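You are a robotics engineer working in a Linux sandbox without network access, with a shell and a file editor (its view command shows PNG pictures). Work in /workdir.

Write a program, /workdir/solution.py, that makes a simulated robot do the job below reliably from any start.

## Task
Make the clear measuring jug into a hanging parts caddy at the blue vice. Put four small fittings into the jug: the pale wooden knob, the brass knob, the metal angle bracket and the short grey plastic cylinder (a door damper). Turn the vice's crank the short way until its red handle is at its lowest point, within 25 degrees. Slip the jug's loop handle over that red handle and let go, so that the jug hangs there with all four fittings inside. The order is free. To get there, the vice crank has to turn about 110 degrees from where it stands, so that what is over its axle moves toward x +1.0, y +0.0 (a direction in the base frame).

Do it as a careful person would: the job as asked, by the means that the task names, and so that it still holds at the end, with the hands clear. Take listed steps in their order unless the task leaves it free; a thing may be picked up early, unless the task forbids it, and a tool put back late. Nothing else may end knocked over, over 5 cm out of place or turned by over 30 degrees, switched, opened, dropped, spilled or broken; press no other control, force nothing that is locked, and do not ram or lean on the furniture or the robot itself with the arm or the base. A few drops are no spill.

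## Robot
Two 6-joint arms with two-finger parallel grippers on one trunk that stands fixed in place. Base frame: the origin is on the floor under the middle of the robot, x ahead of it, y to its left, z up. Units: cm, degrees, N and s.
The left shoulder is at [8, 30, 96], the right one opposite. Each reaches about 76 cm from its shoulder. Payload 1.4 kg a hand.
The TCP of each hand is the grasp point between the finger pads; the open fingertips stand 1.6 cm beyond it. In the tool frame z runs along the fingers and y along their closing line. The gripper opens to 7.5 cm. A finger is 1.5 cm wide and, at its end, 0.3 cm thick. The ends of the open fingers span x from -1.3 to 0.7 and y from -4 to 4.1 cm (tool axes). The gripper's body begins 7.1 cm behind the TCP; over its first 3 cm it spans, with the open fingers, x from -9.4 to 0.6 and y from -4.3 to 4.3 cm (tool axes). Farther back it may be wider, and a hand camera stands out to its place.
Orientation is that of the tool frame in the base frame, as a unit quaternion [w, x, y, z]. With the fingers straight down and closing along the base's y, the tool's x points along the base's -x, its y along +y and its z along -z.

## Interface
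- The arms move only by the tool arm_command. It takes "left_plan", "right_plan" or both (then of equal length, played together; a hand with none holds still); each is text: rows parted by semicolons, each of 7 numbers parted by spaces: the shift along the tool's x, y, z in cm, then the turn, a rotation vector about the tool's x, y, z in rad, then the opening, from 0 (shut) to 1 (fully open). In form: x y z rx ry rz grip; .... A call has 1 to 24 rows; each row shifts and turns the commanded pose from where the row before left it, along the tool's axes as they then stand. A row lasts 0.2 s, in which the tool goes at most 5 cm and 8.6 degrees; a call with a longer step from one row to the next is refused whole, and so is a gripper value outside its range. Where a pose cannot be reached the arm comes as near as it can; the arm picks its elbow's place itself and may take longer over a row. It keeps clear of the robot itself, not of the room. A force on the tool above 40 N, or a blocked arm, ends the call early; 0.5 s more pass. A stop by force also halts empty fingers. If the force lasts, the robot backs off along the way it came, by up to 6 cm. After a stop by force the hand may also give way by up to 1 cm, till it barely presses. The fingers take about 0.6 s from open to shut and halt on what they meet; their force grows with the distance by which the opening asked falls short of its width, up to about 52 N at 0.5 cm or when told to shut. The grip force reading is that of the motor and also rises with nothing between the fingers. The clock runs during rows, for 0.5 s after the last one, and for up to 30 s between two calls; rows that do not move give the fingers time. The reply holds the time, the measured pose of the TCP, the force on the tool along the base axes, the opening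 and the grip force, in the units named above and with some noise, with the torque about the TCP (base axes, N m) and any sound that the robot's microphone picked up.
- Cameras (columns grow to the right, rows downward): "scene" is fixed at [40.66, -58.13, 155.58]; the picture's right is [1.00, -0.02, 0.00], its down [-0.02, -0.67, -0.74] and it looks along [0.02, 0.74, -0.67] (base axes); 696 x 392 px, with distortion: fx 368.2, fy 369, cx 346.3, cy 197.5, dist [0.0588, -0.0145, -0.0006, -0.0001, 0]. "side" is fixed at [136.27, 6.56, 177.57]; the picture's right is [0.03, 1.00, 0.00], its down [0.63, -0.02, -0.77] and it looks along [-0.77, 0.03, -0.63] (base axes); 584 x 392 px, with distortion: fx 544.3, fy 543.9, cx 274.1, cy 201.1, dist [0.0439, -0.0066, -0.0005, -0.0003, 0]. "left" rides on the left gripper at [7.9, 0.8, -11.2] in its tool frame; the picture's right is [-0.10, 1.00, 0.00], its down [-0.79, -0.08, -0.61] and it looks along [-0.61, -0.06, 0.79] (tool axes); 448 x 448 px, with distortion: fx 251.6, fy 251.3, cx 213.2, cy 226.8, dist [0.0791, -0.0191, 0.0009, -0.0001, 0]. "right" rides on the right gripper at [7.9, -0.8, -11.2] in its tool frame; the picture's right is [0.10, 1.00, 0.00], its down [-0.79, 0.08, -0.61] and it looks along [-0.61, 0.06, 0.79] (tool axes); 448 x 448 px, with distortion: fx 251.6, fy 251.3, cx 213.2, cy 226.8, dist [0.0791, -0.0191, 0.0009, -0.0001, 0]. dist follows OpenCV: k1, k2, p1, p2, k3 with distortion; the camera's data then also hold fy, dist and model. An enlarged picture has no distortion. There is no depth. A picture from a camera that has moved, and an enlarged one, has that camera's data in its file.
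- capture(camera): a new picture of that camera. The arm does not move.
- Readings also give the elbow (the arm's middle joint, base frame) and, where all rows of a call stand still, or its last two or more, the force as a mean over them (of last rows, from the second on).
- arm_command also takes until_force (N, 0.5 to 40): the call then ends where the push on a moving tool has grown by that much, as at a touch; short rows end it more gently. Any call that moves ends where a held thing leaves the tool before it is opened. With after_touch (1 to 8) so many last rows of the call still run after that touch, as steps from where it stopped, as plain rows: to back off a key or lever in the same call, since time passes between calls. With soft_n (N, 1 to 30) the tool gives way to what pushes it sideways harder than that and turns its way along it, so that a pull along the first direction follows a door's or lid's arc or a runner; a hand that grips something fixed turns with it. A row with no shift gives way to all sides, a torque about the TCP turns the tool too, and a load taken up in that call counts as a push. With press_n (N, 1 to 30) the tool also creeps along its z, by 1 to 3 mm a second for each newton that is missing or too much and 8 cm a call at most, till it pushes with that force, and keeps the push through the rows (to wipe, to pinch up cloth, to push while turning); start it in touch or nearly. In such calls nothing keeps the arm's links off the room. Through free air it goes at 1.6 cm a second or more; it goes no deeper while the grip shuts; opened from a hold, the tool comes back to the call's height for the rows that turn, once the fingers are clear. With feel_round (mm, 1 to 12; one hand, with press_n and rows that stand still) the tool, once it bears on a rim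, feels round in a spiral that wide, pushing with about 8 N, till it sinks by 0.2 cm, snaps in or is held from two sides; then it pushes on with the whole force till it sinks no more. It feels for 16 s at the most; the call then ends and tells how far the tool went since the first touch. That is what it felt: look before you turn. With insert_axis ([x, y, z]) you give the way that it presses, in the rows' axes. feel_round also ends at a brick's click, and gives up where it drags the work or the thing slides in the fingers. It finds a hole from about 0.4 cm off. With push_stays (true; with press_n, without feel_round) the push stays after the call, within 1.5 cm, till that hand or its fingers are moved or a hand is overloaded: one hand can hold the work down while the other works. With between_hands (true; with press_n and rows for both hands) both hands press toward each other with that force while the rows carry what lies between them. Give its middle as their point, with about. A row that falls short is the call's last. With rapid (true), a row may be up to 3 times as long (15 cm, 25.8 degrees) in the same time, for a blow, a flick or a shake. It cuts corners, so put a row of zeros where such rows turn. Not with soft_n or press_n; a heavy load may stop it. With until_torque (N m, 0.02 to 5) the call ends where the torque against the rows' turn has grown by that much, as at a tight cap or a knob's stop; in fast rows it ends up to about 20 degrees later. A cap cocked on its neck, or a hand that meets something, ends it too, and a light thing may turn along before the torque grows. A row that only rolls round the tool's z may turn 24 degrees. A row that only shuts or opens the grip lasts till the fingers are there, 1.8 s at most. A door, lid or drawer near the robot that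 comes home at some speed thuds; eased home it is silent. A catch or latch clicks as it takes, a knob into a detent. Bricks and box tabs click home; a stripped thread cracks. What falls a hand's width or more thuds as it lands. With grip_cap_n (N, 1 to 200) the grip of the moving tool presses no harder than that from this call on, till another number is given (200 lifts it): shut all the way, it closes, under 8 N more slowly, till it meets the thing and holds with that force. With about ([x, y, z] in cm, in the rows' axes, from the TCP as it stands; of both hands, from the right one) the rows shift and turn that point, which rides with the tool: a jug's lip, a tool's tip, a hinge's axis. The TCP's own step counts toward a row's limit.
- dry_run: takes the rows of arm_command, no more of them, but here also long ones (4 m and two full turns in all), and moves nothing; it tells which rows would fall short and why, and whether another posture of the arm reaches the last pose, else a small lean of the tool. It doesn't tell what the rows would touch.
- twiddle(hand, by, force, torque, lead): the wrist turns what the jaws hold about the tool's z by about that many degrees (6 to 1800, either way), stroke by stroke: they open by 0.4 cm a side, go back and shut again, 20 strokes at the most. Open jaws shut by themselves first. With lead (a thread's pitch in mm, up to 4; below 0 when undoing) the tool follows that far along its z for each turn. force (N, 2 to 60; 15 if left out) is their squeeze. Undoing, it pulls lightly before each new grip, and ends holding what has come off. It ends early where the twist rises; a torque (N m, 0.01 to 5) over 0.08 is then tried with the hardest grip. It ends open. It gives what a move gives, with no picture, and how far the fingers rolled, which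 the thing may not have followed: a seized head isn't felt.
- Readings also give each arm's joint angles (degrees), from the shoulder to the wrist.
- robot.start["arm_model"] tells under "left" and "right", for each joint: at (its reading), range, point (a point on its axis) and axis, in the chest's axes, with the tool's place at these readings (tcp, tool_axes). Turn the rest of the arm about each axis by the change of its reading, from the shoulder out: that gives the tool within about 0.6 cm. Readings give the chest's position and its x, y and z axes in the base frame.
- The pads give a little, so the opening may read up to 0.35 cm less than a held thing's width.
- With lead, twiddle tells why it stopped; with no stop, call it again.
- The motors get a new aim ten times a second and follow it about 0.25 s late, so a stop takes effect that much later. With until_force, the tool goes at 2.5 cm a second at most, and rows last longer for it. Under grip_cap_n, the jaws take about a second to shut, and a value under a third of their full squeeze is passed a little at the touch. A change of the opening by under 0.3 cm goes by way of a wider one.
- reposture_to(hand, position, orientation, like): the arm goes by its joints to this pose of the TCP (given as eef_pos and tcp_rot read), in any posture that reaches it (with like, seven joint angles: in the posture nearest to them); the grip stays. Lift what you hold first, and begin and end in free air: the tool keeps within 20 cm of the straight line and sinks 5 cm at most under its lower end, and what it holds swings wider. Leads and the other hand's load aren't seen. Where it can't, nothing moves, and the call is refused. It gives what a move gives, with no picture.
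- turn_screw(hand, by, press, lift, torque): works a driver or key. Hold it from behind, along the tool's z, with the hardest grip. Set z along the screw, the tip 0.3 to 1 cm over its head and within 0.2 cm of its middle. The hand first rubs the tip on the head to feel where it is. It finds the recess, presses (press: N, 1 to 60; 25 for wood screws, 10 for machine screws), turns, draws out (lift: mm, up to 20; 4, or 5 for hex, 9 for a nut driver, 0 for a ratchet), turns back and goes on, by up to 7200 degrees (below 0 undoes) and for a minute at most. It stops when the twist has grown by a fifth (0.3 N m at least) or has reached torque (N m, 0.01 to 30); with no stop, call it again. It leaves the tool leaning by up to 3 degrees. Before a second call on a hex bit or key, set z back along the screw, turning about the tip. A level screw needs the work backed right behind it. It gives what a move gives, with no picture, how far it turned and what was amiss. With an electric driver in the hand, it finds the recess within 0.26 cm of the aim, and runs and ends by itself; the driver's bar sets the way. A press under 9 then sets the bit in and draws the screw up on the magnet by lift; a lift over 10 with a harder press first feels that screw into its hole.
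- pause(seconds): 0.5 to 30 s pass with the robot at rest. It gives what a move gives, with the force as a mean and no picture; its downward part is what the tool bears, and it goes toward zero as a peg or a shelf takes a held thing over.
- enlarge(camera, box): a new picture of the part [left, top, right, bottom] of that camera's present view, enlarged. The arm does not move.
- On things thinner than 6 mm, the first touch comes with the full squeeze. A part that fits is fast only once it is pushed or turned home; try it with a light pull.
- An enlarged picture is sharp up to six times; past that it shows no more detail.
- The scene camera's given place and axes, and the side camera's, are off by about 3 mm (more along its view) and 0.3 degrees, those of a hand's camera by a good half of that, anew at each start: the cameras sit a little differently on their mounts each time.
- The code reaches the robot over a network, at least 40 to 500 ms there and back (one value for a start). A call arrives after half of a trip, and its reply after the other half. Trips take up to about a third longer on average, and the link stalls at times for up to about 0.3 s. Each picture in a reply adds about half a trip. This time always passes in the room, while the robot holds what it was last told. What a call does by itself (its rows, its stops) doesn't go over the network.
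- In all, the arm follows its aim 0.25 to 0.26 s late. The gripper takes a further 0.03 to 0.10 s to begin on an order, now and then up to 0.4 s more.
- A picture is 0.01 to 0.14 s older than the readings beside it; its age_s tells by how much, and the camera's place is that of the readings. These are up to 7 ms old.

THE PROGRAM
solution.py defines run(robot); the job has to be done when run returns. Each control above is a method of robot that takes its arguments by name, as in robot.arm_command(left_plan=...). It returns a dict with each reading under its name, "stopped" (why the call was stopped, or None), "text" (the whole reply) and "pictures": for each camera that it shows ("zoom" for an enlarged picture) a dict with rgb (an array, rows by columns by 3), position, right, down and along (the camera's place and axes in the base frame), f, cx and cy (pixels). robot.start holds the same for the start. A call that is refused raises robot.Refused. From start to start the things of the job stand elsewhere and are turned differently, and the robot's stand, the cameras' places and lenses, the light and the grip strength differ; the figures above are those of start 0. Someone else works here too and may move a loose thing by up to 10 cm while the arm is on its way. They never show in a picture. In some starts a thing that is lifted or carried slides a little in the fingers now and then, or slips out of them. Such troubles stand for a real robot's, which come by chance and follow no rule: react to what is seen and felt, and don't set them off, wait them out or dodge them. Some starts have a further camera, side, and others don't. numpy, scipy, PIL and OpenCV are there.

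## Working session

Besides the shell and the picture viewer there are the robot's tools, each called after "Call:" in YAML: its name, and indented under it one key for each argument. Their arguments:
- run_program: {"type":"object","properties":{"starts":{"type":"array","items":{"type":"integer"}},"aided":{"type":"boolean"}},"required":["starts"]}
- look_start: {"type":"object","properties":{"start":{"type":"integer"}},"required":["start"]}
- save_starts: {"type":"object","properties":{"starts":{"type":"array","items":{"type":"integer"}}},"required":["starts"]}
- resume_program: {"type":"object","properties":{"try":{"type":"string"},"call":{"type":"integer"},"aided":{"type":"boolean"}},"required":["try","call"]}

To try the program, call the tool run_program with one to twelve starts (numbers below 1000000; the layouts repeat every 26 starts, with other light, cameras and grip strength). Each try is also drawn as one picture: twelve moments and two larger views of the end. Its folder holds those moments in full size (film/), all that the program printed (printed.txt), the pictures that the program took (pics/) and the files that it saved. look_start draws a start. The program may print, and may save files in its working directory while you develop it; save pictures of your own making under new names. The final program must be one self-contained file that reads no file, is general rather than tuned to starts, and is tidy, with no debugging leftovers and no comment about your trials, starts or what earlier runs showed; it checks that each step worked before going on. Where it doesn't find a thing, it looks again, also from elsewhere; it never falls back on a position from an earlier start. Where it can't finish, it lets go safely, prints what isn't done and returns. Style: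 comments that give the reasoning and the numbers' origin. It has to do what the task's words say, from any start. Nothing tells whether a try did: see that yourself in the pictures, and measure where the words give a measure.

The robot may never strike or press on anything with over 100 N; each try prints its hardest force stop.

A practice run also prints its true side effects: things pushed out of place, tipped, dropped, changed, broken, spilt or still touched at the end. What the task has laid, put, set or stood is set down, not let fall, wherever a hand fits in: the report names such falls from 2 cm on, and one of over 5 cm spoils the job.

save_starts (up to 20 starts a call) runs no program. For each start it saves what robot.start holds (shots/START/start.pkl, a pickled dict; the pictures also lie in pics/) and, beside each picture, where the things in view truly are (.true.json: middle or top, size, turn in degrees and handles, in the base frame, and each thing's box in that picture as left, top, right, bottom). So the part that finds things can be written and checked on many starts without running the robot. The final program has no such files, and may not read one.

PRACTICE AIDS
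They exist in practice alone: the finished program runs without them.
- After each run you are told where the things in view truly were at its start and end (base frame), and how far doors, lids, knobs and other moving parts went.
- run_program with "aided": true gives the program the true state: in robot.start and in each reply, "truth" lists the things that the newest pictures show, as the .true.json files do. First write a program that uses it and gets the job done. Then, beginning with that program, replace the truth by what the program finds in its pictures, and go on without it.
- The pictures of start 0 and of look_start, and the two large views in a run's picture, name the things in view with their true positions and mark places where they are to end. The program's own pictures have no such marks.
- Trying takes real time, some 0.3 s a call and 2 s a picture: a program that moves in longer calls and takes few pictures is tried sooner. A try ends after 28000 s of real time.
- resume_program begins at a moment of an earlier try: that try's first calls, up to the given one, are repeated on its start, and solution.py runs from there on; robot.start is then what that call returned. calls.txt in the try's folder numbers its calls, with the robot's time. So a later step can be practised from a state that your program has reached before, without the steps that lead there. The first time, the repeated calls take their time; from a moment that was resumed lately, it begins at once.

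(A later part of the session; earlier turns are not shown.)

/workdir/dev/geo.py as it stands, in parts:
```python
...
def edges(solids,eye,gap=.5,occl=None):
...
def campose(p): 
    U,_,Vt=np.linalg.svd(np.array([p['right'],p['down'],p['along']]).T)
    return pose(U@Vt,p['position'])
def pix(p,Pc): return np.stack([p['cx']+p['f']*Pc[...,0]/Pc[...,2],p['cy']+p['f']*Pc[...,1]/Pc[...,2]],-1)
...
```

```bash
mkdir -p /workdir/src && cd /workdir/src && cat > a_geom.py <<'E'
"""Make the measuring jug into a parts caddy that hangs on the vice's crank.

Order of work: find the vice, turn its crank, put the four fittings into the
standing jug, carry the jug by its rim to the crank and hang it there.

Poses are 4 x 4 matrices, lengths cm, angles degrees. All planning is done in
the bench frame: its origin is at bench height under the crank's axle, y runs
along the axle into the vice, z up. The hands' readings are some degrees off,
so each hand calibrates itself on the vice whenever its camera sees it.
"""
import itertools
import math

import cv2
import numpy as np
from scipy.sparse.csgraph import dijkstra
from scipy.spatial import ConvexHull
from scipy.spatial.distance import cdist
from scipy.spatial.transform import Rotation

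X, Y, Z = range(3)
EYE = np.eye(4)
inv = np.linalg.inv
RANDOM = np.random.default_rng(0)


class Trouble(Exception):
    """A step cannot be done as things stand."""


# ---------------------------------------------------------------- poses
# These take arrays as well, so that many candidates are handled at once.

def length(v):
    return np.linalg.norm(v, axis=-1)


def unit(v):
    return v / (length(v)[..., None] + 1e-12)


def wrap(angle):
    return (angle + 180) % 360 - 180


def heading(v):
    return np.degrees(np.arctan2(v[..., Y], v[..., X]))


def grid(*ranges):
    """All combinations of the ranges' values, as one flat array per range."""
    return [a.ravel() for a in np.meshgrid(*ranges, indexing="ij")]


def shift(x=0.0, y=0.0, z=0.0):
    offset = np.stack(np.broadcast_arrays(x, y, z), -1)
    pose = np.tile(EYE, offset.shape[:-1] + (1, 1))
    pose[..., :3, 3] = offset
    return pose


def turn(axis, angle):
    pose = np.tile(EYE, np.shape(angle) + (1, 1))
    i, j = (axis + 1) % 3, (axis + 2) % 3
    pose[..., i, i] = pose[..., j, j] = np.cos(np.radians(angle))
    pose[..., j, i] = np.sin(np.radians(angle))
    pose[..., i, j] = -pose[..., j, i]
    return pose


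def stand(x, y, yaw):
    """Pose of a thing that stands on the bench."""
    return shift(x, y) @ turn(Z, yaw)


def motion(v):
    """Pose from a shift and a rotation vector; amount() is the reverse."""
    pose = shift(*v[:3])
    pose[:3, :3] = Rotation.from_rotvec(v[3:], degrees=True).as_matrix()
    return pose


def amount(pose):
    return np.r_[pose[:3, 3], Rotation.from_matrix(pose[:3, :3]).as_rotvec(degrees=True)]


def between(a, b, part):
    return a @ motion(part * amount(inv(a) @ b))


def spot(pose):
    return pose[..., :3, 3]


def rotate(pose, vectors):
    return vectors @ np.swapaxes(pose[..., :3, :3], -1, -2)


def carry(pose, points):
    """Points (n x 3) of a pose's own frame, in the outer frame."""
    return rotate(pose, points) + spot(pose)[..., None, :]


def slant(pose):
    """Angle between a pose's z and the vertical."""
    return np.degrees(np.arccos(np.clip(pose[..., Z, Z], -1, 1)))


def derivative(function, x):
    at = function(x)
    return np.stack([(function(x + 1e-3 * e) - at) / 1e-3 for e in np.eye(len(x))], -1)


# ---------------------------------------------------------------- arm kinematics
# Link lengths and ranges are those of robot.start["arm_model"]. Side is +1
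# for the left arm and -1 for the right one, which is its mirror image.

DOWN = turn(Y, 180)                     # fingers down, closing along y
UPPER_ARM, WRIST_LINK = 26.4, 7.4
FOREARM = np.array([24.5, 0, 6.0])
WRIST_TO_TCP = np.array([4.4, 0, 16.62])
ELBOW_STRAIGHT = math.degrees(math.atan2(FOREARM[Z], FOREARM[X]))
JOINT_LOW = np.array([-148, -88, ELBOW_STRAIGHT + 8, -88, 2, -118])
JOINT_HIGH = np.array([173, 118, 175, 88, 178, 118])


def forward(joints, side):
    """Frames of elbow, forearm's end, wrist and tool, in the base frame."""
    q = np.moveaxis(joints, -1, 0)
    shoulder = shift(6, 30 * side, 96) @ turn(Z, -side * q[0]) @ shift(2) @ turn(Y, q[1])
    elbow = shoulder @ shift(z=UPPER_ARM) @ turn(Y, q[2] - 90)
    link = elbow @ shift(*FOREARM) @ turn(Y, q[3] - 90)
    wrist = link @ shift(z=-WRIST_LINK) @ turn(X, side * (q[4] - 90))
    return elbow, link, wrist, wrist @ turn(Z, side * q[5]) @ DOWN @ shift(*WRIST_TO_TCP)


def backward(tool, side):
    """Joint angles, elbow up, for a tool pose in the base frame; NaN out of reach."""
    wrist = spot(tool @ shift(*-WRIST_TO_TCP)) - [6, 30 * side, 96]
    azimuth = heading(wrist)
    in_plane = turn(Z, -azimuth) @ tool
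    swing = np.degrees(np.arcsin(np.clip(in_plane[..., Y, Z], -1, 1)))
    pitch = (np.degrees(np.arctan2(in_plane[..., X, Z], in_plane[..., Z, Z])) + 60) % 360 - 60
    roll = heading((turn(X, -swing) @ turn(Y, 180 - pitch) @ in_plane @ DOWN)[..., X])
    out = length(wrist[..., :2]) - 2 - WRIST_LINK * np.sin(np.radians(pitch))
    up = wrist[..., Z] - WRIST_LINK * np.cos(np.radians(pitch))
    forearm = length(FOREARM)
    cosine = (out ** 2 + up ** 2 - UPPER_ARM ** 2 - forearm ** 2) / (2 * UPPER_ARM * forearm)
    bend = np.arccos(np.where(np.abs(cosine) < 1, cosine, np.nan))
    shoulder = np.degrees(np.arctan2(out, up)
                          - np.arctan2(forearm * np.sin(bend), UPPER_ARM + forearm * cosine))
    elbow = np.degrees(bend) + ELBOW_STRAIGHT
    return np.stack([-side * azimuth, shoulder, elbow, pitch - shoulder - elbow,
                     90 + side * swing, side * roll], -1)


def leeway(joints):
    """Degrees to the nearest joint limit; negative where a pose is out of reach."""
    return np.nan_to_num(np.minimum(joints - JOINT_LOW, JOINT_HIGH - joints).min(-1), nan=-99)


E
cat > b_shapes.py <<'E'
# ---------------------------------------------------------------- shapes
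# All sizes were measured in enlarged pictures of the things.

COMPASS = unit(np.array([d for d in itertools.product((-1, 0, 1), repeat=3) if any(d)]))
FAR = 5.0                               # clearances beyond this are all alike


class Solid:
    """A convex body: an obstacle, a screen for the view, or a source of edges."""

    def __init__(self, points, crease=50):
        self.points = np.asarray(points, float)
        hull = ConvexHull(self.points)
        self.faces = np.unique(hull.equations.round(4), axis=0)
        # Bevel planes make the largest plane distance a close bound on the true one.
        bevels = np.c_[COMPASS, -(self.points @ COMPASS.T).max(0)]
        self.planes = np.r_[self.faces, bevels].astype(np.float32)
        self.low, self.high = self.points.min(0), self.points.max(0)
        face, corner = np.nonzero(hull.neighbors > np.arange(len(hull.neighbors))[:, None])
        normals = hull.equations[np.stack([face, hull.neighbors[face, corner]], 1), :3]
        flat = (normals[:, 0] * normals[:, 1]).sum(1)
        ends = hull.simplices[face[:, None], (corner[:, None] + [1, 2]) % 3]
        self.edges, self.normals = self.points[ends[flat < 0.9995]], normals[flat < 0.9995]
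        self.sharp = flat[flat < 0.9995] < math.cos(math.radians(crease))

    def distance(self, points):
        return (self.planes[:, :3] @ points.T + self.planes[:, 3:]).max(0)

    def hides(self, points, eye):
        """Whether the line from a point to the eye passes through the body."""
        height = points @ self.faces[:, :3].T + self.faces[:, 3] + 0.08
        rate = (eye - points) @ self.faces[:, :3].T
        crossing = -height / np.where(np.abs(rate) < 1e-9, 1e-9, rate)
        enters = np.where(rate <= -1e-9, crossing, 0).max(-1).clip(0)
        return enters < np.where(rate > -1e-9, crossing, 1).min(-1).clip(None, 1)


def box(x0, x1, y0, y1, z0, z1, bevel=0.0):
    b = bevel
    corners = np.stack(grid([x0 + b, x1 - b], [y0 + b, y1 - b], [z0 + b, z1 - b]), 1)
    return (corners[:, None] + b * COMPASS).reshape(-1, 3) if b else corners


def lathe(axis, *profile, sides=20):
    """Points of a turned body from (radius, place along the axis) pairs."""
    angles = np.arange(sides) * 2 * np.pi / sides
    points = [[r * math.cos(a), r * math.sin(a), h] for r, h in profile for a in angles]
    return np.roll(points, (axis + 1) % 3, axis=1)


def chain(points, spacing):
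    """Points strung along a polyline."""
    points = np.asarray(points, float)
    legs = [np.linspace(a, b, math.ceil(length((b - a)[:3]) / spacing), endpoint=False)
            for a, b in zip(points, points[1:])]
    return np.concatenate(legs + [points[-1:]])


def hidden(points, eye, solids):
    return np.any([s.hides(points, eye) for s in solids], axis=0)


def outline(solids, eye, spacing):
    """Points and directions along the silhouettes and sharp edges that the eye sees."""
    found = []
    for solid in solids:
        start, run = solid.edges[:, 0], solid.edges[:, 1] - solid.edges[:, 0]
        facing = np.einsum("ijk,ik->ij", solid.normals, eye - start) > 0
        shown = (facing[:, 0] != facing[:, 1]) | (facing[:, 0] & solid.sharp)
        ends = np.cumsum(length(run) * shown)
        along = np.arange(spacing / 2, ends[-1], spacing)
        edge = np.searchsorted(ends, along)
        ways = unit(run[edge])
        points = solid.edges[edge, 1] - ways * (ends[edge] - along)[:, None]
        others = [s for s in solids if s is not solid]
        free = ~hidden(points, eye, others) if others else np.ones(len(points), bool)
        found.append(np.c_[points, ways][free])
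    found = np.concatenate(found)
    return found[:, :3], found[:, 3:]


def clearance(balls, radii, obstacles):
    """Least gap between balls (... x n x 3) and obstacles, FAR at the most."""
    points = balls.reshape(-1, 3).astype(np.float32)
    radius = np.broadcast_to(radii, balls.shape[:-1]).ravel()
    gap = np.full(len(points), FAR)
    x, y, z = points.T.copy()
    for thing in obstacles:
        low, high = thing.low - FAR - radii.max(), thing.high + FAR + radii.max()
        near = np.nonzero((x > low[X]) & (x < high[X]) & (y > low[Y]) & (y < high[Y])
                          & (z > low[Z]) & (z < high[Z]))[0]
        if len(near):
            gap[near] = np.minimum(gap[near], thing.distance(points[near]) - radius[near])
    return gap.reshape(balls.shape[:-1]).min(-1)


# The vice, bolted to a corner of the bench.
BENCH_HEIGHT = 86.0                     # over the floor
BENCH_FRONT, BENCH_END = -15.92, 6.04   # x and y of the two edges at that corner
BENCH_BACK, BENCH_WALL = 16.5, 68.0     # where the boring machine and the wall begin
AXLE_HEIGHT, CRANK_RADIUS = 5.2, 6.0
PEG_RADIUS, PEG_TIP, PEG_ROOT = 1.07, -8.73, -1.94   # the peg is the crank's red handle
CRANK_START = 70.0                      # from the top toward +x: the task's 110 short of 180


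def jaw(*profile):
    return Solid([[x, y, z] for x in (-5.92, 5.92) for y, z in profile], crease=25)


VICE = [Solid(box(-7.46, 7.46, 6.94, 24.9, 0, 1.69, 0.4)),
        Solid(box(-3.49, 3.49, 10.99, 23.84, 1.2, 8.41, 0.6)),
        jaw((10.98, 8.58), (16.81, 8.58), (12.94, 13.44), (10.98, 13.44)),
        jaw((2.72, 7.87), (7.96, 7.87), (7.96, 13.44), (6.1, 13.44)),
        Solid(box(2.48, 3.56, 2.62, 6.53, 2.58, 8)),
        Solid(box(-3.56, -2.48, 2.62, 6.53, 2.58, 8)),
        Solid(box(-2.15, 2.15, -0.06, 12, 3.01, 7.39))]
BOLTS = [Solid(lathe(Z, (0.82, 1), (0.82, 2.24), sides=6) + [x, y, 0])
         for x in (-5.53, 5.53) for y in (9.4, 22.41)]
BENCH_TOP = Solid(box(BENCH_FRONT, 60, BENCH_END, 90, -2.42, 0))
ROOM = [Solid(box(BENCH_FRONT, 60, BENCH_END - 1, 90, -80, -2.42)),     # drawers with handles
        Solid(box(BENCH_BACK, 60, BENCH_END, 90, 0, 70)),
        Solid(box(-90, 60, BENCH_WALL, 90, -80, 90))]
CRANK_PARTS = [lathe(Y, (1.39, -2.7), (1.39, -0.36)),
               lathe(Z, (0.51, -4), (0.51, CRANK_RADIUS)) + [0, -1.79, 0],
               lathe(Y, (1.27, -3.01), (1.27, -0.74)) + [0, 0, -4.8],
               lathe(Y, (PEG_RADIUS - 0.3, PEG_TIP), (PEG_RADIUS, PEG_TIP + 0.3),
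                     (PEG_RADIUS, PEG_ROOT)) + [0, 0, CRANK_RADIUS]]


def crank_pose(angle):
    return shift(z=AXLE_HEIGHT) @ turn(Y, angle)


def crank_solids(angle):
    """Hub, arm, counterweight and, last, the peg."""
    return [Solid(carry(crank_pose(angle), part)) for part in CRANK_PARTS]


def peg_spot(angle, y):
    return spot(crank_pose(angle) @ shift(0, y, CRANK_RADIUS))


# The jug: origin in the middle of its foot, x toward the handle.
JUG_HEIGHT, JUG_FOOT, JUG_RIM = 14.5, 5.05, 5.9
HANDLE = np.array([[5.7, 0, 13.35], [8.2, 0, 13.35], [9.45, 0, 12.1], [9.45, 0, 4.1]])
HANDLE_WIDTH, HANDLE_DEPTH = 2.0, 1.2


def jug_radius(height):
    return JUG_FOOT + (JUG_RIM - JUG_FOOT) * np.clip(height / JUG_HEIGHT, 0, 1)


class JugWall:
    """The jug's thin wall as an obstacle, hollow so that fingers can go inside."""

    def __init__(self, pose):
        self.into = inv(pose)
        corners = carry(pose, box(-JUG_RIM, JUG_RIM, -JUG_RIM, JUG_RIM, 0, JUG_HEIGHT))
        self.low, self.high = corners.min(0), corners.max(0)

    def distance(self, points):
        x, y, z = carry(self.into, points).T
        off_wall = np.abs(np.hypot(x, y) - jug_radius(z) + 0.15)
        return np.hypot(off_wall, (np.abs(z - JUG_HEIGHT / 2) - JUG_HEIGHT / 2).clip(0)) - 0.15


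def jug_obstacles(pose):
    """Spout, handle and, last, the wall."""
    parts = [box(-7.2, -5.5, -1.8, 1.8, 12, JUG_HEIGHT), box(5.8, 10.1, -1, 1, 3.5, 14)]
    return [Solid(carry(pose, part)) for part in parts] + [JugWall(pose)]


def jug_balls():
    """The jug as a load: rows of x, y, z, radius."""
    rings = [lathe(Z, (jug_radius(z) - 1, z), sides=14) for z in (1, 5, 9.5, JUG_HEIGHT - 1)]
    body = np.concatenate(rings + [[[-6.2, 0, JUG_HEIGHT - 1]], chain(HANDLE, 1.5)])
    return np.c_[body, np.ones(len(body))]


# The hand, in the tool frame. A finger is a triangular plate, thin at the tip;
# its rim is given as x, z and the thickness there.
FINGERTIP, FINGER_EDGE, FULL_OPENING = 1.6, 0.7, 7.5
FINGER_RIM = np.array([[0.7, -5.8, 2.55], [0.7, -4.7, 2.55], [0.7, -1.2, 0.9], [0.7, 1.6, 0.3],
                       [-0.5, 1.6, 0.3], [-3.3, -1.2, 0.9], [-6.0, -3.6, 2.1],
                       [-9.4, -4.8, 2.55], [-9.4, -5.8, 2.55]])


def finger_points(rim, opening, side):
    x, z, thickness = np.tile(rim, (2, 1)).T
    thickness[:len(rim)] = 0
    return np.stack([x, side * (opening / 2 + thickness), z], 1)


def hand_parts(opening):
    """Corner points of the convex pieces of the hand that its own camera sees."""
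    pieces = [FINGER_RIM[2:6], FINGER_RIM[[0, 1, 2, 5, 6]], FINGER_RIM[[0, 1, 6, 7, 8]]]
    return [finger_points(piece, opening, side) for piece in pieces for side in (1, -1)] + [
        box(-9.4, 0.7, -4.3, 4.3, -8.2, -5.8), lathe(Z, (3, -8), (3, -14), sides=8) - [4.4, 0, 0]]


def hand_balls(opening):
    """The hand as rows of x, y, z, radius: fingers, rails, motor, wrist and camera."""
    rim = np.r_[chain(FINGER_RIM[1:-1], 1.0), [[-1.5, -2.5, 1.5], [-3.5, -4.5, 2.5]]]
    fingers = np.concatenate([finger_points(rim, opening, side) for side in (1, -1)])
    rails = [[x, y, -7, 1.45] for x, y in
             ((-8.2, -3.1), (-0.5, -3.1), (-0.5, 3.1), (-8.2, 3.1), (-8.2, -3.1))]
    return np.concatenate([np.c_[fingers, np.zeros(len(fingers))], chain(rails, 1.6),
                           chain([[-4.4, 0, -9, 3.1], [-4.4, 0, -17, 3.5]], 2.7),
                           chain([[-1, 0, -11.9, 0.8], [7, 0, -11.9, 0.8]], 1.4),
                           [[-8, 0, -9.2, 1.8], [8.7, 0, -11.7, 2.2]]])


E
cat > c_view.py <<'E'
# ---------------------------------------------------------------- pictures

DIRECTIONS = 8                          # edge directions told apart in a coarse search


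def camera_pose(picture):
    """Where the picture says that it was taken from, in the base frame."""
    pose = shift(*picture["position"])
    axes = np.array([picture["right"], picture["down"], picture["along"]]).T
    pose[:3, :3] = Rotation.from_matrix(axes).as_matrix()
    return pose


class View:
    """An undistorted picture with the place of its camera."""

    def __init__(self, picture, camera):
        self.camera, self.focal = camera, picture["f"]
        self.centre = np.array([picture["cx"], picture["cy"]])
        self.rgb = cv2.GaussianBlur(picture["rgb"].astype(np.float32), (0, 0), 0.8)
        red, green, blue = cv2.split(self.rgb)
        total = red + green + blue + 30
        # Log brightness and two colour ratios: steps in these hardly depend on the light.
        self.tones = np.dstack([np.log(total), 2.5 * (red - blue) / total,
                                2.5 * (2 * green - red - blue) / total])
        self.free = np.zeros(total.shape, np.uint8)
        self.free[3:-3, 3:-3] = 1
        self.ridges = {}

    @property
    def eye(self):
        return spot(self.camera)

    def pixels(self, points):
        local = (points - self.eye) @ self.camera[:3, :3]
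        return self.centre + self.focal * local[..., :2] / local[..., 2:].clip(0.5)

    def scale(self, point):
        """Pixels per cm at a point."""
        return self.focal / max((point - self.eye) @ self.camera[:3, Z], 5)

    def cover(self, bodies, margin):
        """Mask of the pixels that convex bodies (each as points) take up."""
        mask = np.zeros_like(self.free)
        for points in bodies:
            corners = self.pixels(points).clip(-9000, 9000).round().astype(np.int32)
            cv2.fillConvexPoly(mask, cv2.convexHull(corners), 1)
        return cv2.dilate(mask, np.ones((2 * margin + 1,) * 2)) > 0

    def cells(self, pixels):
        """Index of the nearest pixels; what lies outside goes to the border, which is not free."""
        rows, columns = self.free.shape
        whole = (pixels + 0.5).astype(np.int32)
        return whole[..., 1].clip(0, rows - 1), whole[..., 0].clip(0, columns - 1)

    def sees(self, points):
        return self.free[self.cells(self.pixels(points))] > 0

    def normals(self, points, ways):
        """Picture directions across edges that run through points along ways."""
        run = unit(self.pixels(points + 0.01 * ways) - self.pixels(points))
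        return np.stack([-run[..., 1], run[..., 0]], -1)

    def edge_maps(self, slack):
        """For each direction, how sure an edge within slack pixels is, from 0 to 1."""
        if slack not in self.ridges:
            gx, gy = (cv2.Sobel(self.tones, -1, *order, scale=0.25) for order in ((1, 0), (0, 1)))
            angles = np.arange(DIRECTIONS) * np.pi / DIRECTIONS
            steps = [length(gx * math.cos(a) + gy * math.sin(a)) for a in angles]
            grain = max(2.5 * np.median(steps[0]), 0.03)
            disc = cv2.getStructuringElement(cv2.MORPH_ELLIPSE, (2 * slack + 1,) * 2)
            maps = []
            for k in range(DIRECTIONS):
                step = (steps[k] - 1.5 * steps[k - DIRECTIONS // 2]).clip(0) ** 2
                sure = cv2.dilate(step / (step + grain ** 2), disc)
                maps.append(cv2.GaussianBlur(sure, (0, 0), 0.4 + slack / 2))
            self.ridges[slack] = np.array(maps)
        return self.ridges[slack]

    def support(self, points, normals, slack):
        """Edge strength at points, and whether each point is in sight."""
        cells = self.cells(self.pixels(points))
        direction = np.round(heading(normals) * DIRECTIONS / 180).astype(int) % DIRECTIONS
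        return self.edge_maps(slack)[(direction, *cells)], self.free[cells] > 0

    def nearest_edges(self, pixels, normals, reach):
        """Offset to the best edge along each normal, and a weight for its strength."""
        offsets = np.arange(-reach - 1, reach + 2)
        line = pixels[:, None] + offsets[:, None] * normals[:, None]
        sideways = (normals[:, ::-1] * [1, -1])[:, None]
        profile = sum(cv2.remap(self.tones, (line + k * sideways).astype(np.float32), None,
                                cv2.INTER_LINEAR, borderMode=cv2.BORDER_REPLICATE)
                      for k in (-1.5, 0, 1.5)) / 3
        step = length(profile[:, 2:] - profile[:, :-2])
        before, step, after, offsets = step[:, :-2], step[:, 1:-1], step[:, 2:], offsets[2:-2]
        peak = step * ((step >= before) & (step >= after))
        merit = peak / (peak + 0.12) * np.exp(-(offsets / reach) ** 2)
        best = np.arange(len(pixels)), merit.argmax(1)
        bend = np.minimum(before + after - 2 * step, -1e-6)[best]
        fraction = ((before - after)[best] / (2 * bend)).clip(-0.5, 0.5)
        return offsets[best[1]] + fraction, ((peak[best] - 0.03) / 0.1).clip(0, 1)


def align(views, edges, place, spread, reaches, start=None):
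    """Fit a model's edges to those in the views.

    edges(eye) gives the model's edges in its own frame, place(x) its pose for
    the unknowns x, and spread their covariance about zero. The search range in
    pixels narrows through reaches. Returns x, the information that the pictures
    gave on it, and the share of the edges in sight that were met.
    """
    x = np.zeros(len(spread)) if start is None else np.array(start, float)
    prior = inv(spread)
    for reach in reaches:
        pose, matches = place(x), []
        for view in views:
            own, ways = edges(spot(inv(pose) @ view.camera))
            shown = view.sees(carry(pose, own))
            if shown.sum() > 8:
                points, ways = carry(pose, own[shown]), rotate(pose, ways[shown])
                pixels, normals = view.pixels(points), view.normals(points, ways)
                offsets, weights = view.nearest_edges(pixels, normals, reach)
                targets = pixels + offsets[:, None] * normals
                matches.append((view, own[shown], targets, normals, weights))
        if not matches:
            return x, np.zeros_like(prior), 0.0

        def misses(x):
            return np.concatenate([((view.pixels(carry(place(x), own)) - targets) * normals).sum(1)
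                                   for view, own, targets, normals, _ in matches])

        strength = np.concatenate([match[-1] for match in matches])
        noise, slope = max(reach / 4, 0.7), derivative(misses, x)
        for _ in range(4):
            miss = misses(x)
            # Neighbouring points share their errors, so eight count as one.
            weight = strength / (noise ** 2 + miss ** 2) / 8
            information = slope.T @ (slope * weight[:, None])
            x = x - np.linalg.solve(information + prior, slope.T @ (weight * miss) + prior @ x)
    return x, information, float(np.mean(strength * (np.abs(misses(x)) < 1.2)))


def vice_edges(eye):
    """Edges of the vice without its crank, and of the bench corner under it."""
    points, ways = outline(VICE + BOLTS + [BENCH_TOP], eye, 0.6)
    near = (points[:, X] < BENCH_BACK) & (points[:, Y] < 50)
    return points[near], ways[near]


E
cat > e_arm.py <<'E'
# ---------------------------------------------------------------- moving an arm

# The joints stop short of their aim by about this many degrees, from friction.
FRICTION = np.array([0.25, 0.45, 0.45, 0.2, 0.35, 0.25])
# Spread of what the readings may be off by: the joints' zeros, the arm's place,
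# and the camera's place and aim on its mount (the task gives those two).
ERROR_SPREAD = np.r_[[1.8] * 6, [1.0] * 3, [0.17] * 3, [0.2] * 3]
# What these errors leave unexplained in a single picture's camera pose.
PICTURE_SPREAD = np.diag(np.r_[[0.12] * 3, [0.2] * 3] ** 2)
TRAVEL_GAP = 3.0                        # clearance on the way between places
BRISK, GENTLE = 3.0, 0.8                # cm a row; a row lasts 0.2 s


class Stopped(Trouble):
    """A move ended early, on a force or because the load left the fingers."""


class Arm:
    """One arm with its camera. Joint angles and poses here are true ones."""

    def __init__(self, robot, name, bench):
        self.robot, self.name = robot, name
        self.side = 1 if name == "left" else -1
        self.base = inv(bench)
        self.errors, self.spread = np.zeros(15), np.diag(ERROR_SPREAD ** 2)
        self.reply = robot.start
        self.command = self.reading()
        self.lead = np.zeros(6)
        self.opening = FULL_OPENING
        self.load = np.zeros((0, 4))    # balls of what it holds, in the tool frame
        picture = robot.start["pictures"][name]
        self.mount = inv(self.reading()) @ camera_pose(picture)
        self.frame = picture["rgb"].shape[1::-1]

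    def reading(self):
        w, *xyz = self.reply[self.name + "_tcp_rot"]
        pose = shift(*self.reply[self.name + "_eef_pos"])
        pose[:3, :3] = Rotation.from_quat([*xyz, w]).as_matrix()
        return pose

    def width(self):
        return self.reply[self.name + "_opening"]

    def joints(self):
        return backward(self.reading(), self.side) + self.errors[:6]

    def root(self):
        return self.base @ shift(*self.errors[6:9])

    def tool(self, joints=None):
        return self.root() @ forward(self.joints() if joints is None else joints, self.side)[-1]

    def solve(self, tool):
        return backward(inv(self.root()) @ tool, self.side)

    def balls(self, joints, opening=None, load=None):
        """Centres and radii of balls that fill forearm, hand and load."""
        elbow, link, wrist, tool = (self.root() @ f for f in forward(joints, self.side))
        parts = np.linspace(0, 1, 6)[:, None]
        forearm = spot(elbow)[..., None, :] * (1 - parts) + spot(link)[..., None, :] * parts
        own = np.r_[hand_balls(self.opening if opening is None else opening),
                    self.load if load is None else load]
        centres = [forearm, spot(wrist)[..., None, :], carry(tool, own[:, :3])]
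        return np.concatenate(centres, -2), np.r_[[4.5] * 6, 4.2, own[:, 3]]

    def gap(self, joints, obstacles, opening=None, load=None):
        return clearance(*self.balls(joints, opening, load), obstacles)

    def assess(self, tools, obstacles, opening=None, load=None):
        """Joint leeway and clearance for tool poses (n x stages x 4 x 4), the worst stage's."""
        joints = self.solve(tools)
        free = leeway(joints).min(-1)
        gap = np.full(len(tools), -FAR)
        reached = np.nonzero(free > 3)[0]
        for first in range(0, len(reached), 300):
            some = reached[first:first + 300]
            gap[some] = self.gap(joints[some], obstacles, opening, load).min(-1)
        return free, gap

    def as_obstacles(self):
        """This arm as the other one has to see it."""
        centres, radii = self.balls(self.joints())
        shells = centres[:, None] + radii[:, None, None] * COMPASS
        shoulder = carry(self.root(), [8, 30 * self.side, 96] + 5 * COMPASS)
        groups = [np.r_[shells[0], shoulder], shells[:6], shells[5:]]
        return [Solid(group.reshape(-1, 3).round(1)) for group in groups]

    def send(self, commands, **options):
        """Command poses, as read, in calls of 24 rows at the most."""
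        for first in range(0, len(commands), 24):
            rows, last = [], self.command
            for pose in commands[first:first + 24]:
                step = amount(inv(last) @ pose)
                row = [*step[:3], *np.radians(step[3:]), self.opening / FULL_OPENING]
                rows.append(" ".join(f"{value:.5f}" for value in row))
                last = pose
            self.reply = self.robot.arm_command(**{self.name + "_plan": ";".join(rows)}, **options)
            self.command = last
            if self.reply["stopped"]:
                self.command, self.lead = self.reading(), np.zeros(6)
                raise Stopped(f"the {self.name} arm stopped: {self.reply['stopped']}")

    def follow(self, path, speed, **options):
        """Run through joint angles that begin where the arm is, easing in and out."""
        path = np.asarray(path)
        knots = np.arange(len(path))
        fine = np.stack([np.interp(np.linspace(0, knots[-1], 200), knots, q) for q in path.T], 1)
        ending = fine[-1] - fine[-40]
        lead = np.where(np.abs(ending) > 0.15, FRICTION * np.sign(ending), self.lead)
        # Blend from the standing command, so that the move starts without a jump.
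        standing = backward(self.command, self.side) - (fine[0] - self.errors[:6])
        part = np.linspace(0, 1, len(fine))[:, None]
        poses = forward(fine - self.errors[:6] + standing * (1 - part) + lead * part, self.side)[-1]
        steps = inv(poses[:-1]) @ poses[1:]
        turns = np.degrees(Rotation.from_matrix(steps[:, :3, :3]).magnitude())
        rows = np.maximum(length(spot(steps)) / speed, turns / min(7.5, 3 * speed))
        rows = np.r_[0, np.cumsum(rows + 1e-9)]
        count = math.ceil(rows[-1]) + 2
        pace = np.cumsum(np.minimum(np.arange(1, count + 1), np.arange(count, 0, -1)).clip(0, 3))
        marks = np.interp(pace / pace[-1] * rows[-1], rows, np.arange(len(poses)))
        whole = marks.astype(int).clip(0, len(poses) - 2)
        self.lead = lead
        self.send([between(poses[i], poses[i + 1], m - i) for i, m in zip(whole, marks)], **options)

    def slide(self, goal, speed=GENTLE, **options):
        """Move the tool on a straight line."""
        start = self.tool()
        path = self.solve(np.array([between(start, goal, p) for p in np.linspace(0, 1, 12)]))
        if leeway(path[1:]).min() < -2:
            raise Trouble(f"the {self.name} arm cannot reach there")
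        self.follow(path, speed, **options)

    def settle(self, goal, tolerance=0.12):
        """Lead the command on until the soft joints have brought the tool to the goal."""
        for _ in range(4):
            miss = amount(inv(self.tool()) @ goal)
            if length(miss[:3]) < tolerance and length(miss[3:]) < 1:
                break
            standing = backward(self.command, self.side)
            aim = standing + (self.solve(goal) - self.joints()).clip(-2, 2)
            self.lead = aim + self.errors[:6] - self.solve(goal)
            self.send([forward(standing + (aim - standing) * p, self.side)[-1] for p in (0.5, 1)])

    def grip(self, opening, **options):
        self.opening = opening
        self.send([self.command] * 3, **options)

    def route(self, goal, obstacles, allowed=None):
        """Joint-space corners of a free way to goal (joint angles): a lazy road map."""
        ends = np.array([self.joints(), goal])
        end_spots, end_gaps = spot(self.tool(ends)), self.gap(ends, obstacles)

        def free(joints):
            # Close to the ends the way may be as tight as the ends are themselves.
            tools = self.tool(joints)
            need = (end_gaps - 0.3 + 0.25 * cdist(spot(tools), end_spots)).min(1)
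            fine = self.gap(joints, obstacles) >= need.clip(None, TRAVEL_GAP)
            return fine & allowed(tools) if allowed else fine

        def leg_free(a, b):
            return free(np.linspace(a, b, int(np.abs(b - a).max() / 1.5) + 3)).all()

        if leg_free(*ends):
            return ends
        for count in (300, 1200):
            parts, scatter = RANDOM.uniform(0, 1, (2, count, 1))
            nodes = ends[0] + parts.round(1) * (ends[1] - ends[0])
            nodes += scatter * RANDOM.normal(0, [20, 30, 30, 25, 15, 15], (count, 6))
            nodes = nodes[leeway(nodes) > 4]
            nodes = np.r_[ends, nodes[free(nodes)]]
            cost = cdist(nodes, nodes, "seuclidean", V=np.array([1, 1, 1, 3, 3, 6.0]))
            cost = 10 + cost + cost ** 2 / 150
            checked = set()
            for _ in range(count):
                before = dijkstra(cost, indices=0, return_predecessors=True)[1]
                way = [1]
                while way[0] > 0:
                    way.insert(0, before[way[0]])
                if way[0] < 0:
                    break
                for leg in zip(way, way[1:]):
                    if leg not in checked and not leg_free(*nodes[list(leg)]):
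                        cost[leg] = cost[leg[::-1]] = np.inf
                        break
                    checked.add(leg)
                else:
                    return nodes[way]
        raise Trouble(f"the {self.name} arm has no free way")

    def travel(self, goal, obstacles, speed=BRISK, allowed=None):
        corners = self.route(self.solve(goal), obstacles, allowed)
        for corner in corners[1:]:
            self.follow([self.joints(), corner], speed)

    def camera(self, read, errors):
        """True camera pose for a camera pose as read."""
        joints = backward(read @ inv(self.mount), self.side) + errors[:6]
        tool = self.base @ shift(*errors[6:9]) @ forward(joints, self.side)[-1]
        return tool @ self.mount @ motion(errors[9:])

    def look(self):
        """A picture from this hand; the vice in it, if any, refines the calibration."""
        picture = self.robot.enlarge(camera=self.name, box=[0, 0, *self.frame])["pictures"]["zoom"]
        read = camera_pose(picture)
        view = View(picture, self.camera(read, self.errors))
        tool = view.camera @ inv(self.mount)
        view.free[view.cover([carry(tool, part) for part in hand_parts(self.width())], 5)] = 0
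        self.calibrate(view, read)
        return view

    def calibrate(self, view, read):
        """Kalman update of the reading errors from where the vice shows in a view."""
        guess = view.camera
        slope = derivative(lambda e: amount(inv(guess) @ self.camera(read, e)), self.errors)
        spread = slope @ self.spread @ slope.T + PICTURE_SPREAD
        points, ways = vice_edges(view.eye)
        if view.sees(points).sum() < 60:
            return

        def place(x):
            # To shift the camera by x is to shift the vice the other way.
            return guess @ inv(motion(x)) @ inv(guess)

        starts, reaches = [np.zeros(6)], (6, 4, 3, 3)
        if np.trace(spread[3:, 3:]) > 1.5 ** 2:
            # Still far off: try aims within 8 degrees and fit from the best few.
            steps = np.arange(-8, 8.1, 1)
            aims = np.stack(grid([0], [0], [0], steps, steps, steps[2:-2:2]), 1)
            poses = guess @ turn(Z, -aims[:, 5]) @ turn(Y, -aims[:, 4]) @ turn(X, -aims[:, 3])
            strength, shown = view.support(carry(poses @ inv(guess), points[::2]),
                                           view.normals(points[::2], ways[::2]), 3)
            starts = [*aims[np.argsort(((0.45 - strength) * shown).sum(1))[:12:3]], *starts]
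            reaches = (16, 12, 8, 6) + reaches
        fits = [align([view], vice_edges, place, spread, reaches, start) for start in starts]
        x, information, quality = max(fits, key=lambda fit: fit[2])
        self.quality = quality
        if quality < 0.6:
            return
        view.camera = guess @ motion(x)
        # The fit has weighed picture against prediction; this passes it on to the errors.
        gain = self.spread @ slope.T @ inv(spread)
        self.errors = self.errors + gain @ x
        self.spread = self.spread - gain @ (spread - inv(inv(spread) + information)) @ gain.T

    def viewpoint(self, targets, obstacles, screens, distance, steep=45, unlike=()):
        """A tool pose from which the camera sees the most of targets (points).

        Steep is the least elevation; unlike holds earlier eyes to keep away from.
        """
        middle, count = targets.mean(0), 12000
        elevation = RANDOM.uniform(steep, min(steep + 40, 89), count)
        cameras = (shift(*middle) @ turn(Z, RANDOM.uniform(0, 360, count)) @ turn(Y, 90 + elevation)
                   @ shift(z=-distance * RANDOM.uniform(0.85, 1.25, count))
                   @ turn(Z, RANDOM.uniform(0, 360, count))
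                   # The fingers fill the picture's lower half, so aim with the upper one.
                   @ turn(X, -RANDOM.uniform(10, 26, count)) @ turn(Y, RANDOM.uniform(-15, 15, count)))
        tools = cameras @ inv(self.mount)
        usable = np.nonzero(leeway(self.solve(tools)) > 8)[0][:500]
        usable = usable[self.gap(self.solve(tools[usable]), obstacles) > TRAVEL_GAP]
        if not len(usable):
            raise Trouble(f"the {self.name} hand has nowhere to look from")
        cameras, tools = cameras[usable], tools[usable]
        local = carry(inv(cameras), targets)
        across, down = np.moveaxis(local[..., :2] / local[..., 2:].clip(1), -1, 0)
        # The picture spans 0.8 either way; the fingertips stand at -0.14.
        shown = (np.abs(across) < 0.76) & (down > -0.8) & (down < -0.14 + 0.5 * (across ** 2))
        shown &= ~hidden(targets, spot(cameras)[:, None], screens)
        merit = 4 * shown.mean(1) - length(self.solve(tools) - self.joints()) / 300
        for eye in unlike:
            apart = length(unit(spot(cameras) - middle) - unit(eye - middle))
            merit += 2 * apart.clip(None, 0.5)
        return tools[merit.argmax()]


E
```

```text
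(no output)
```

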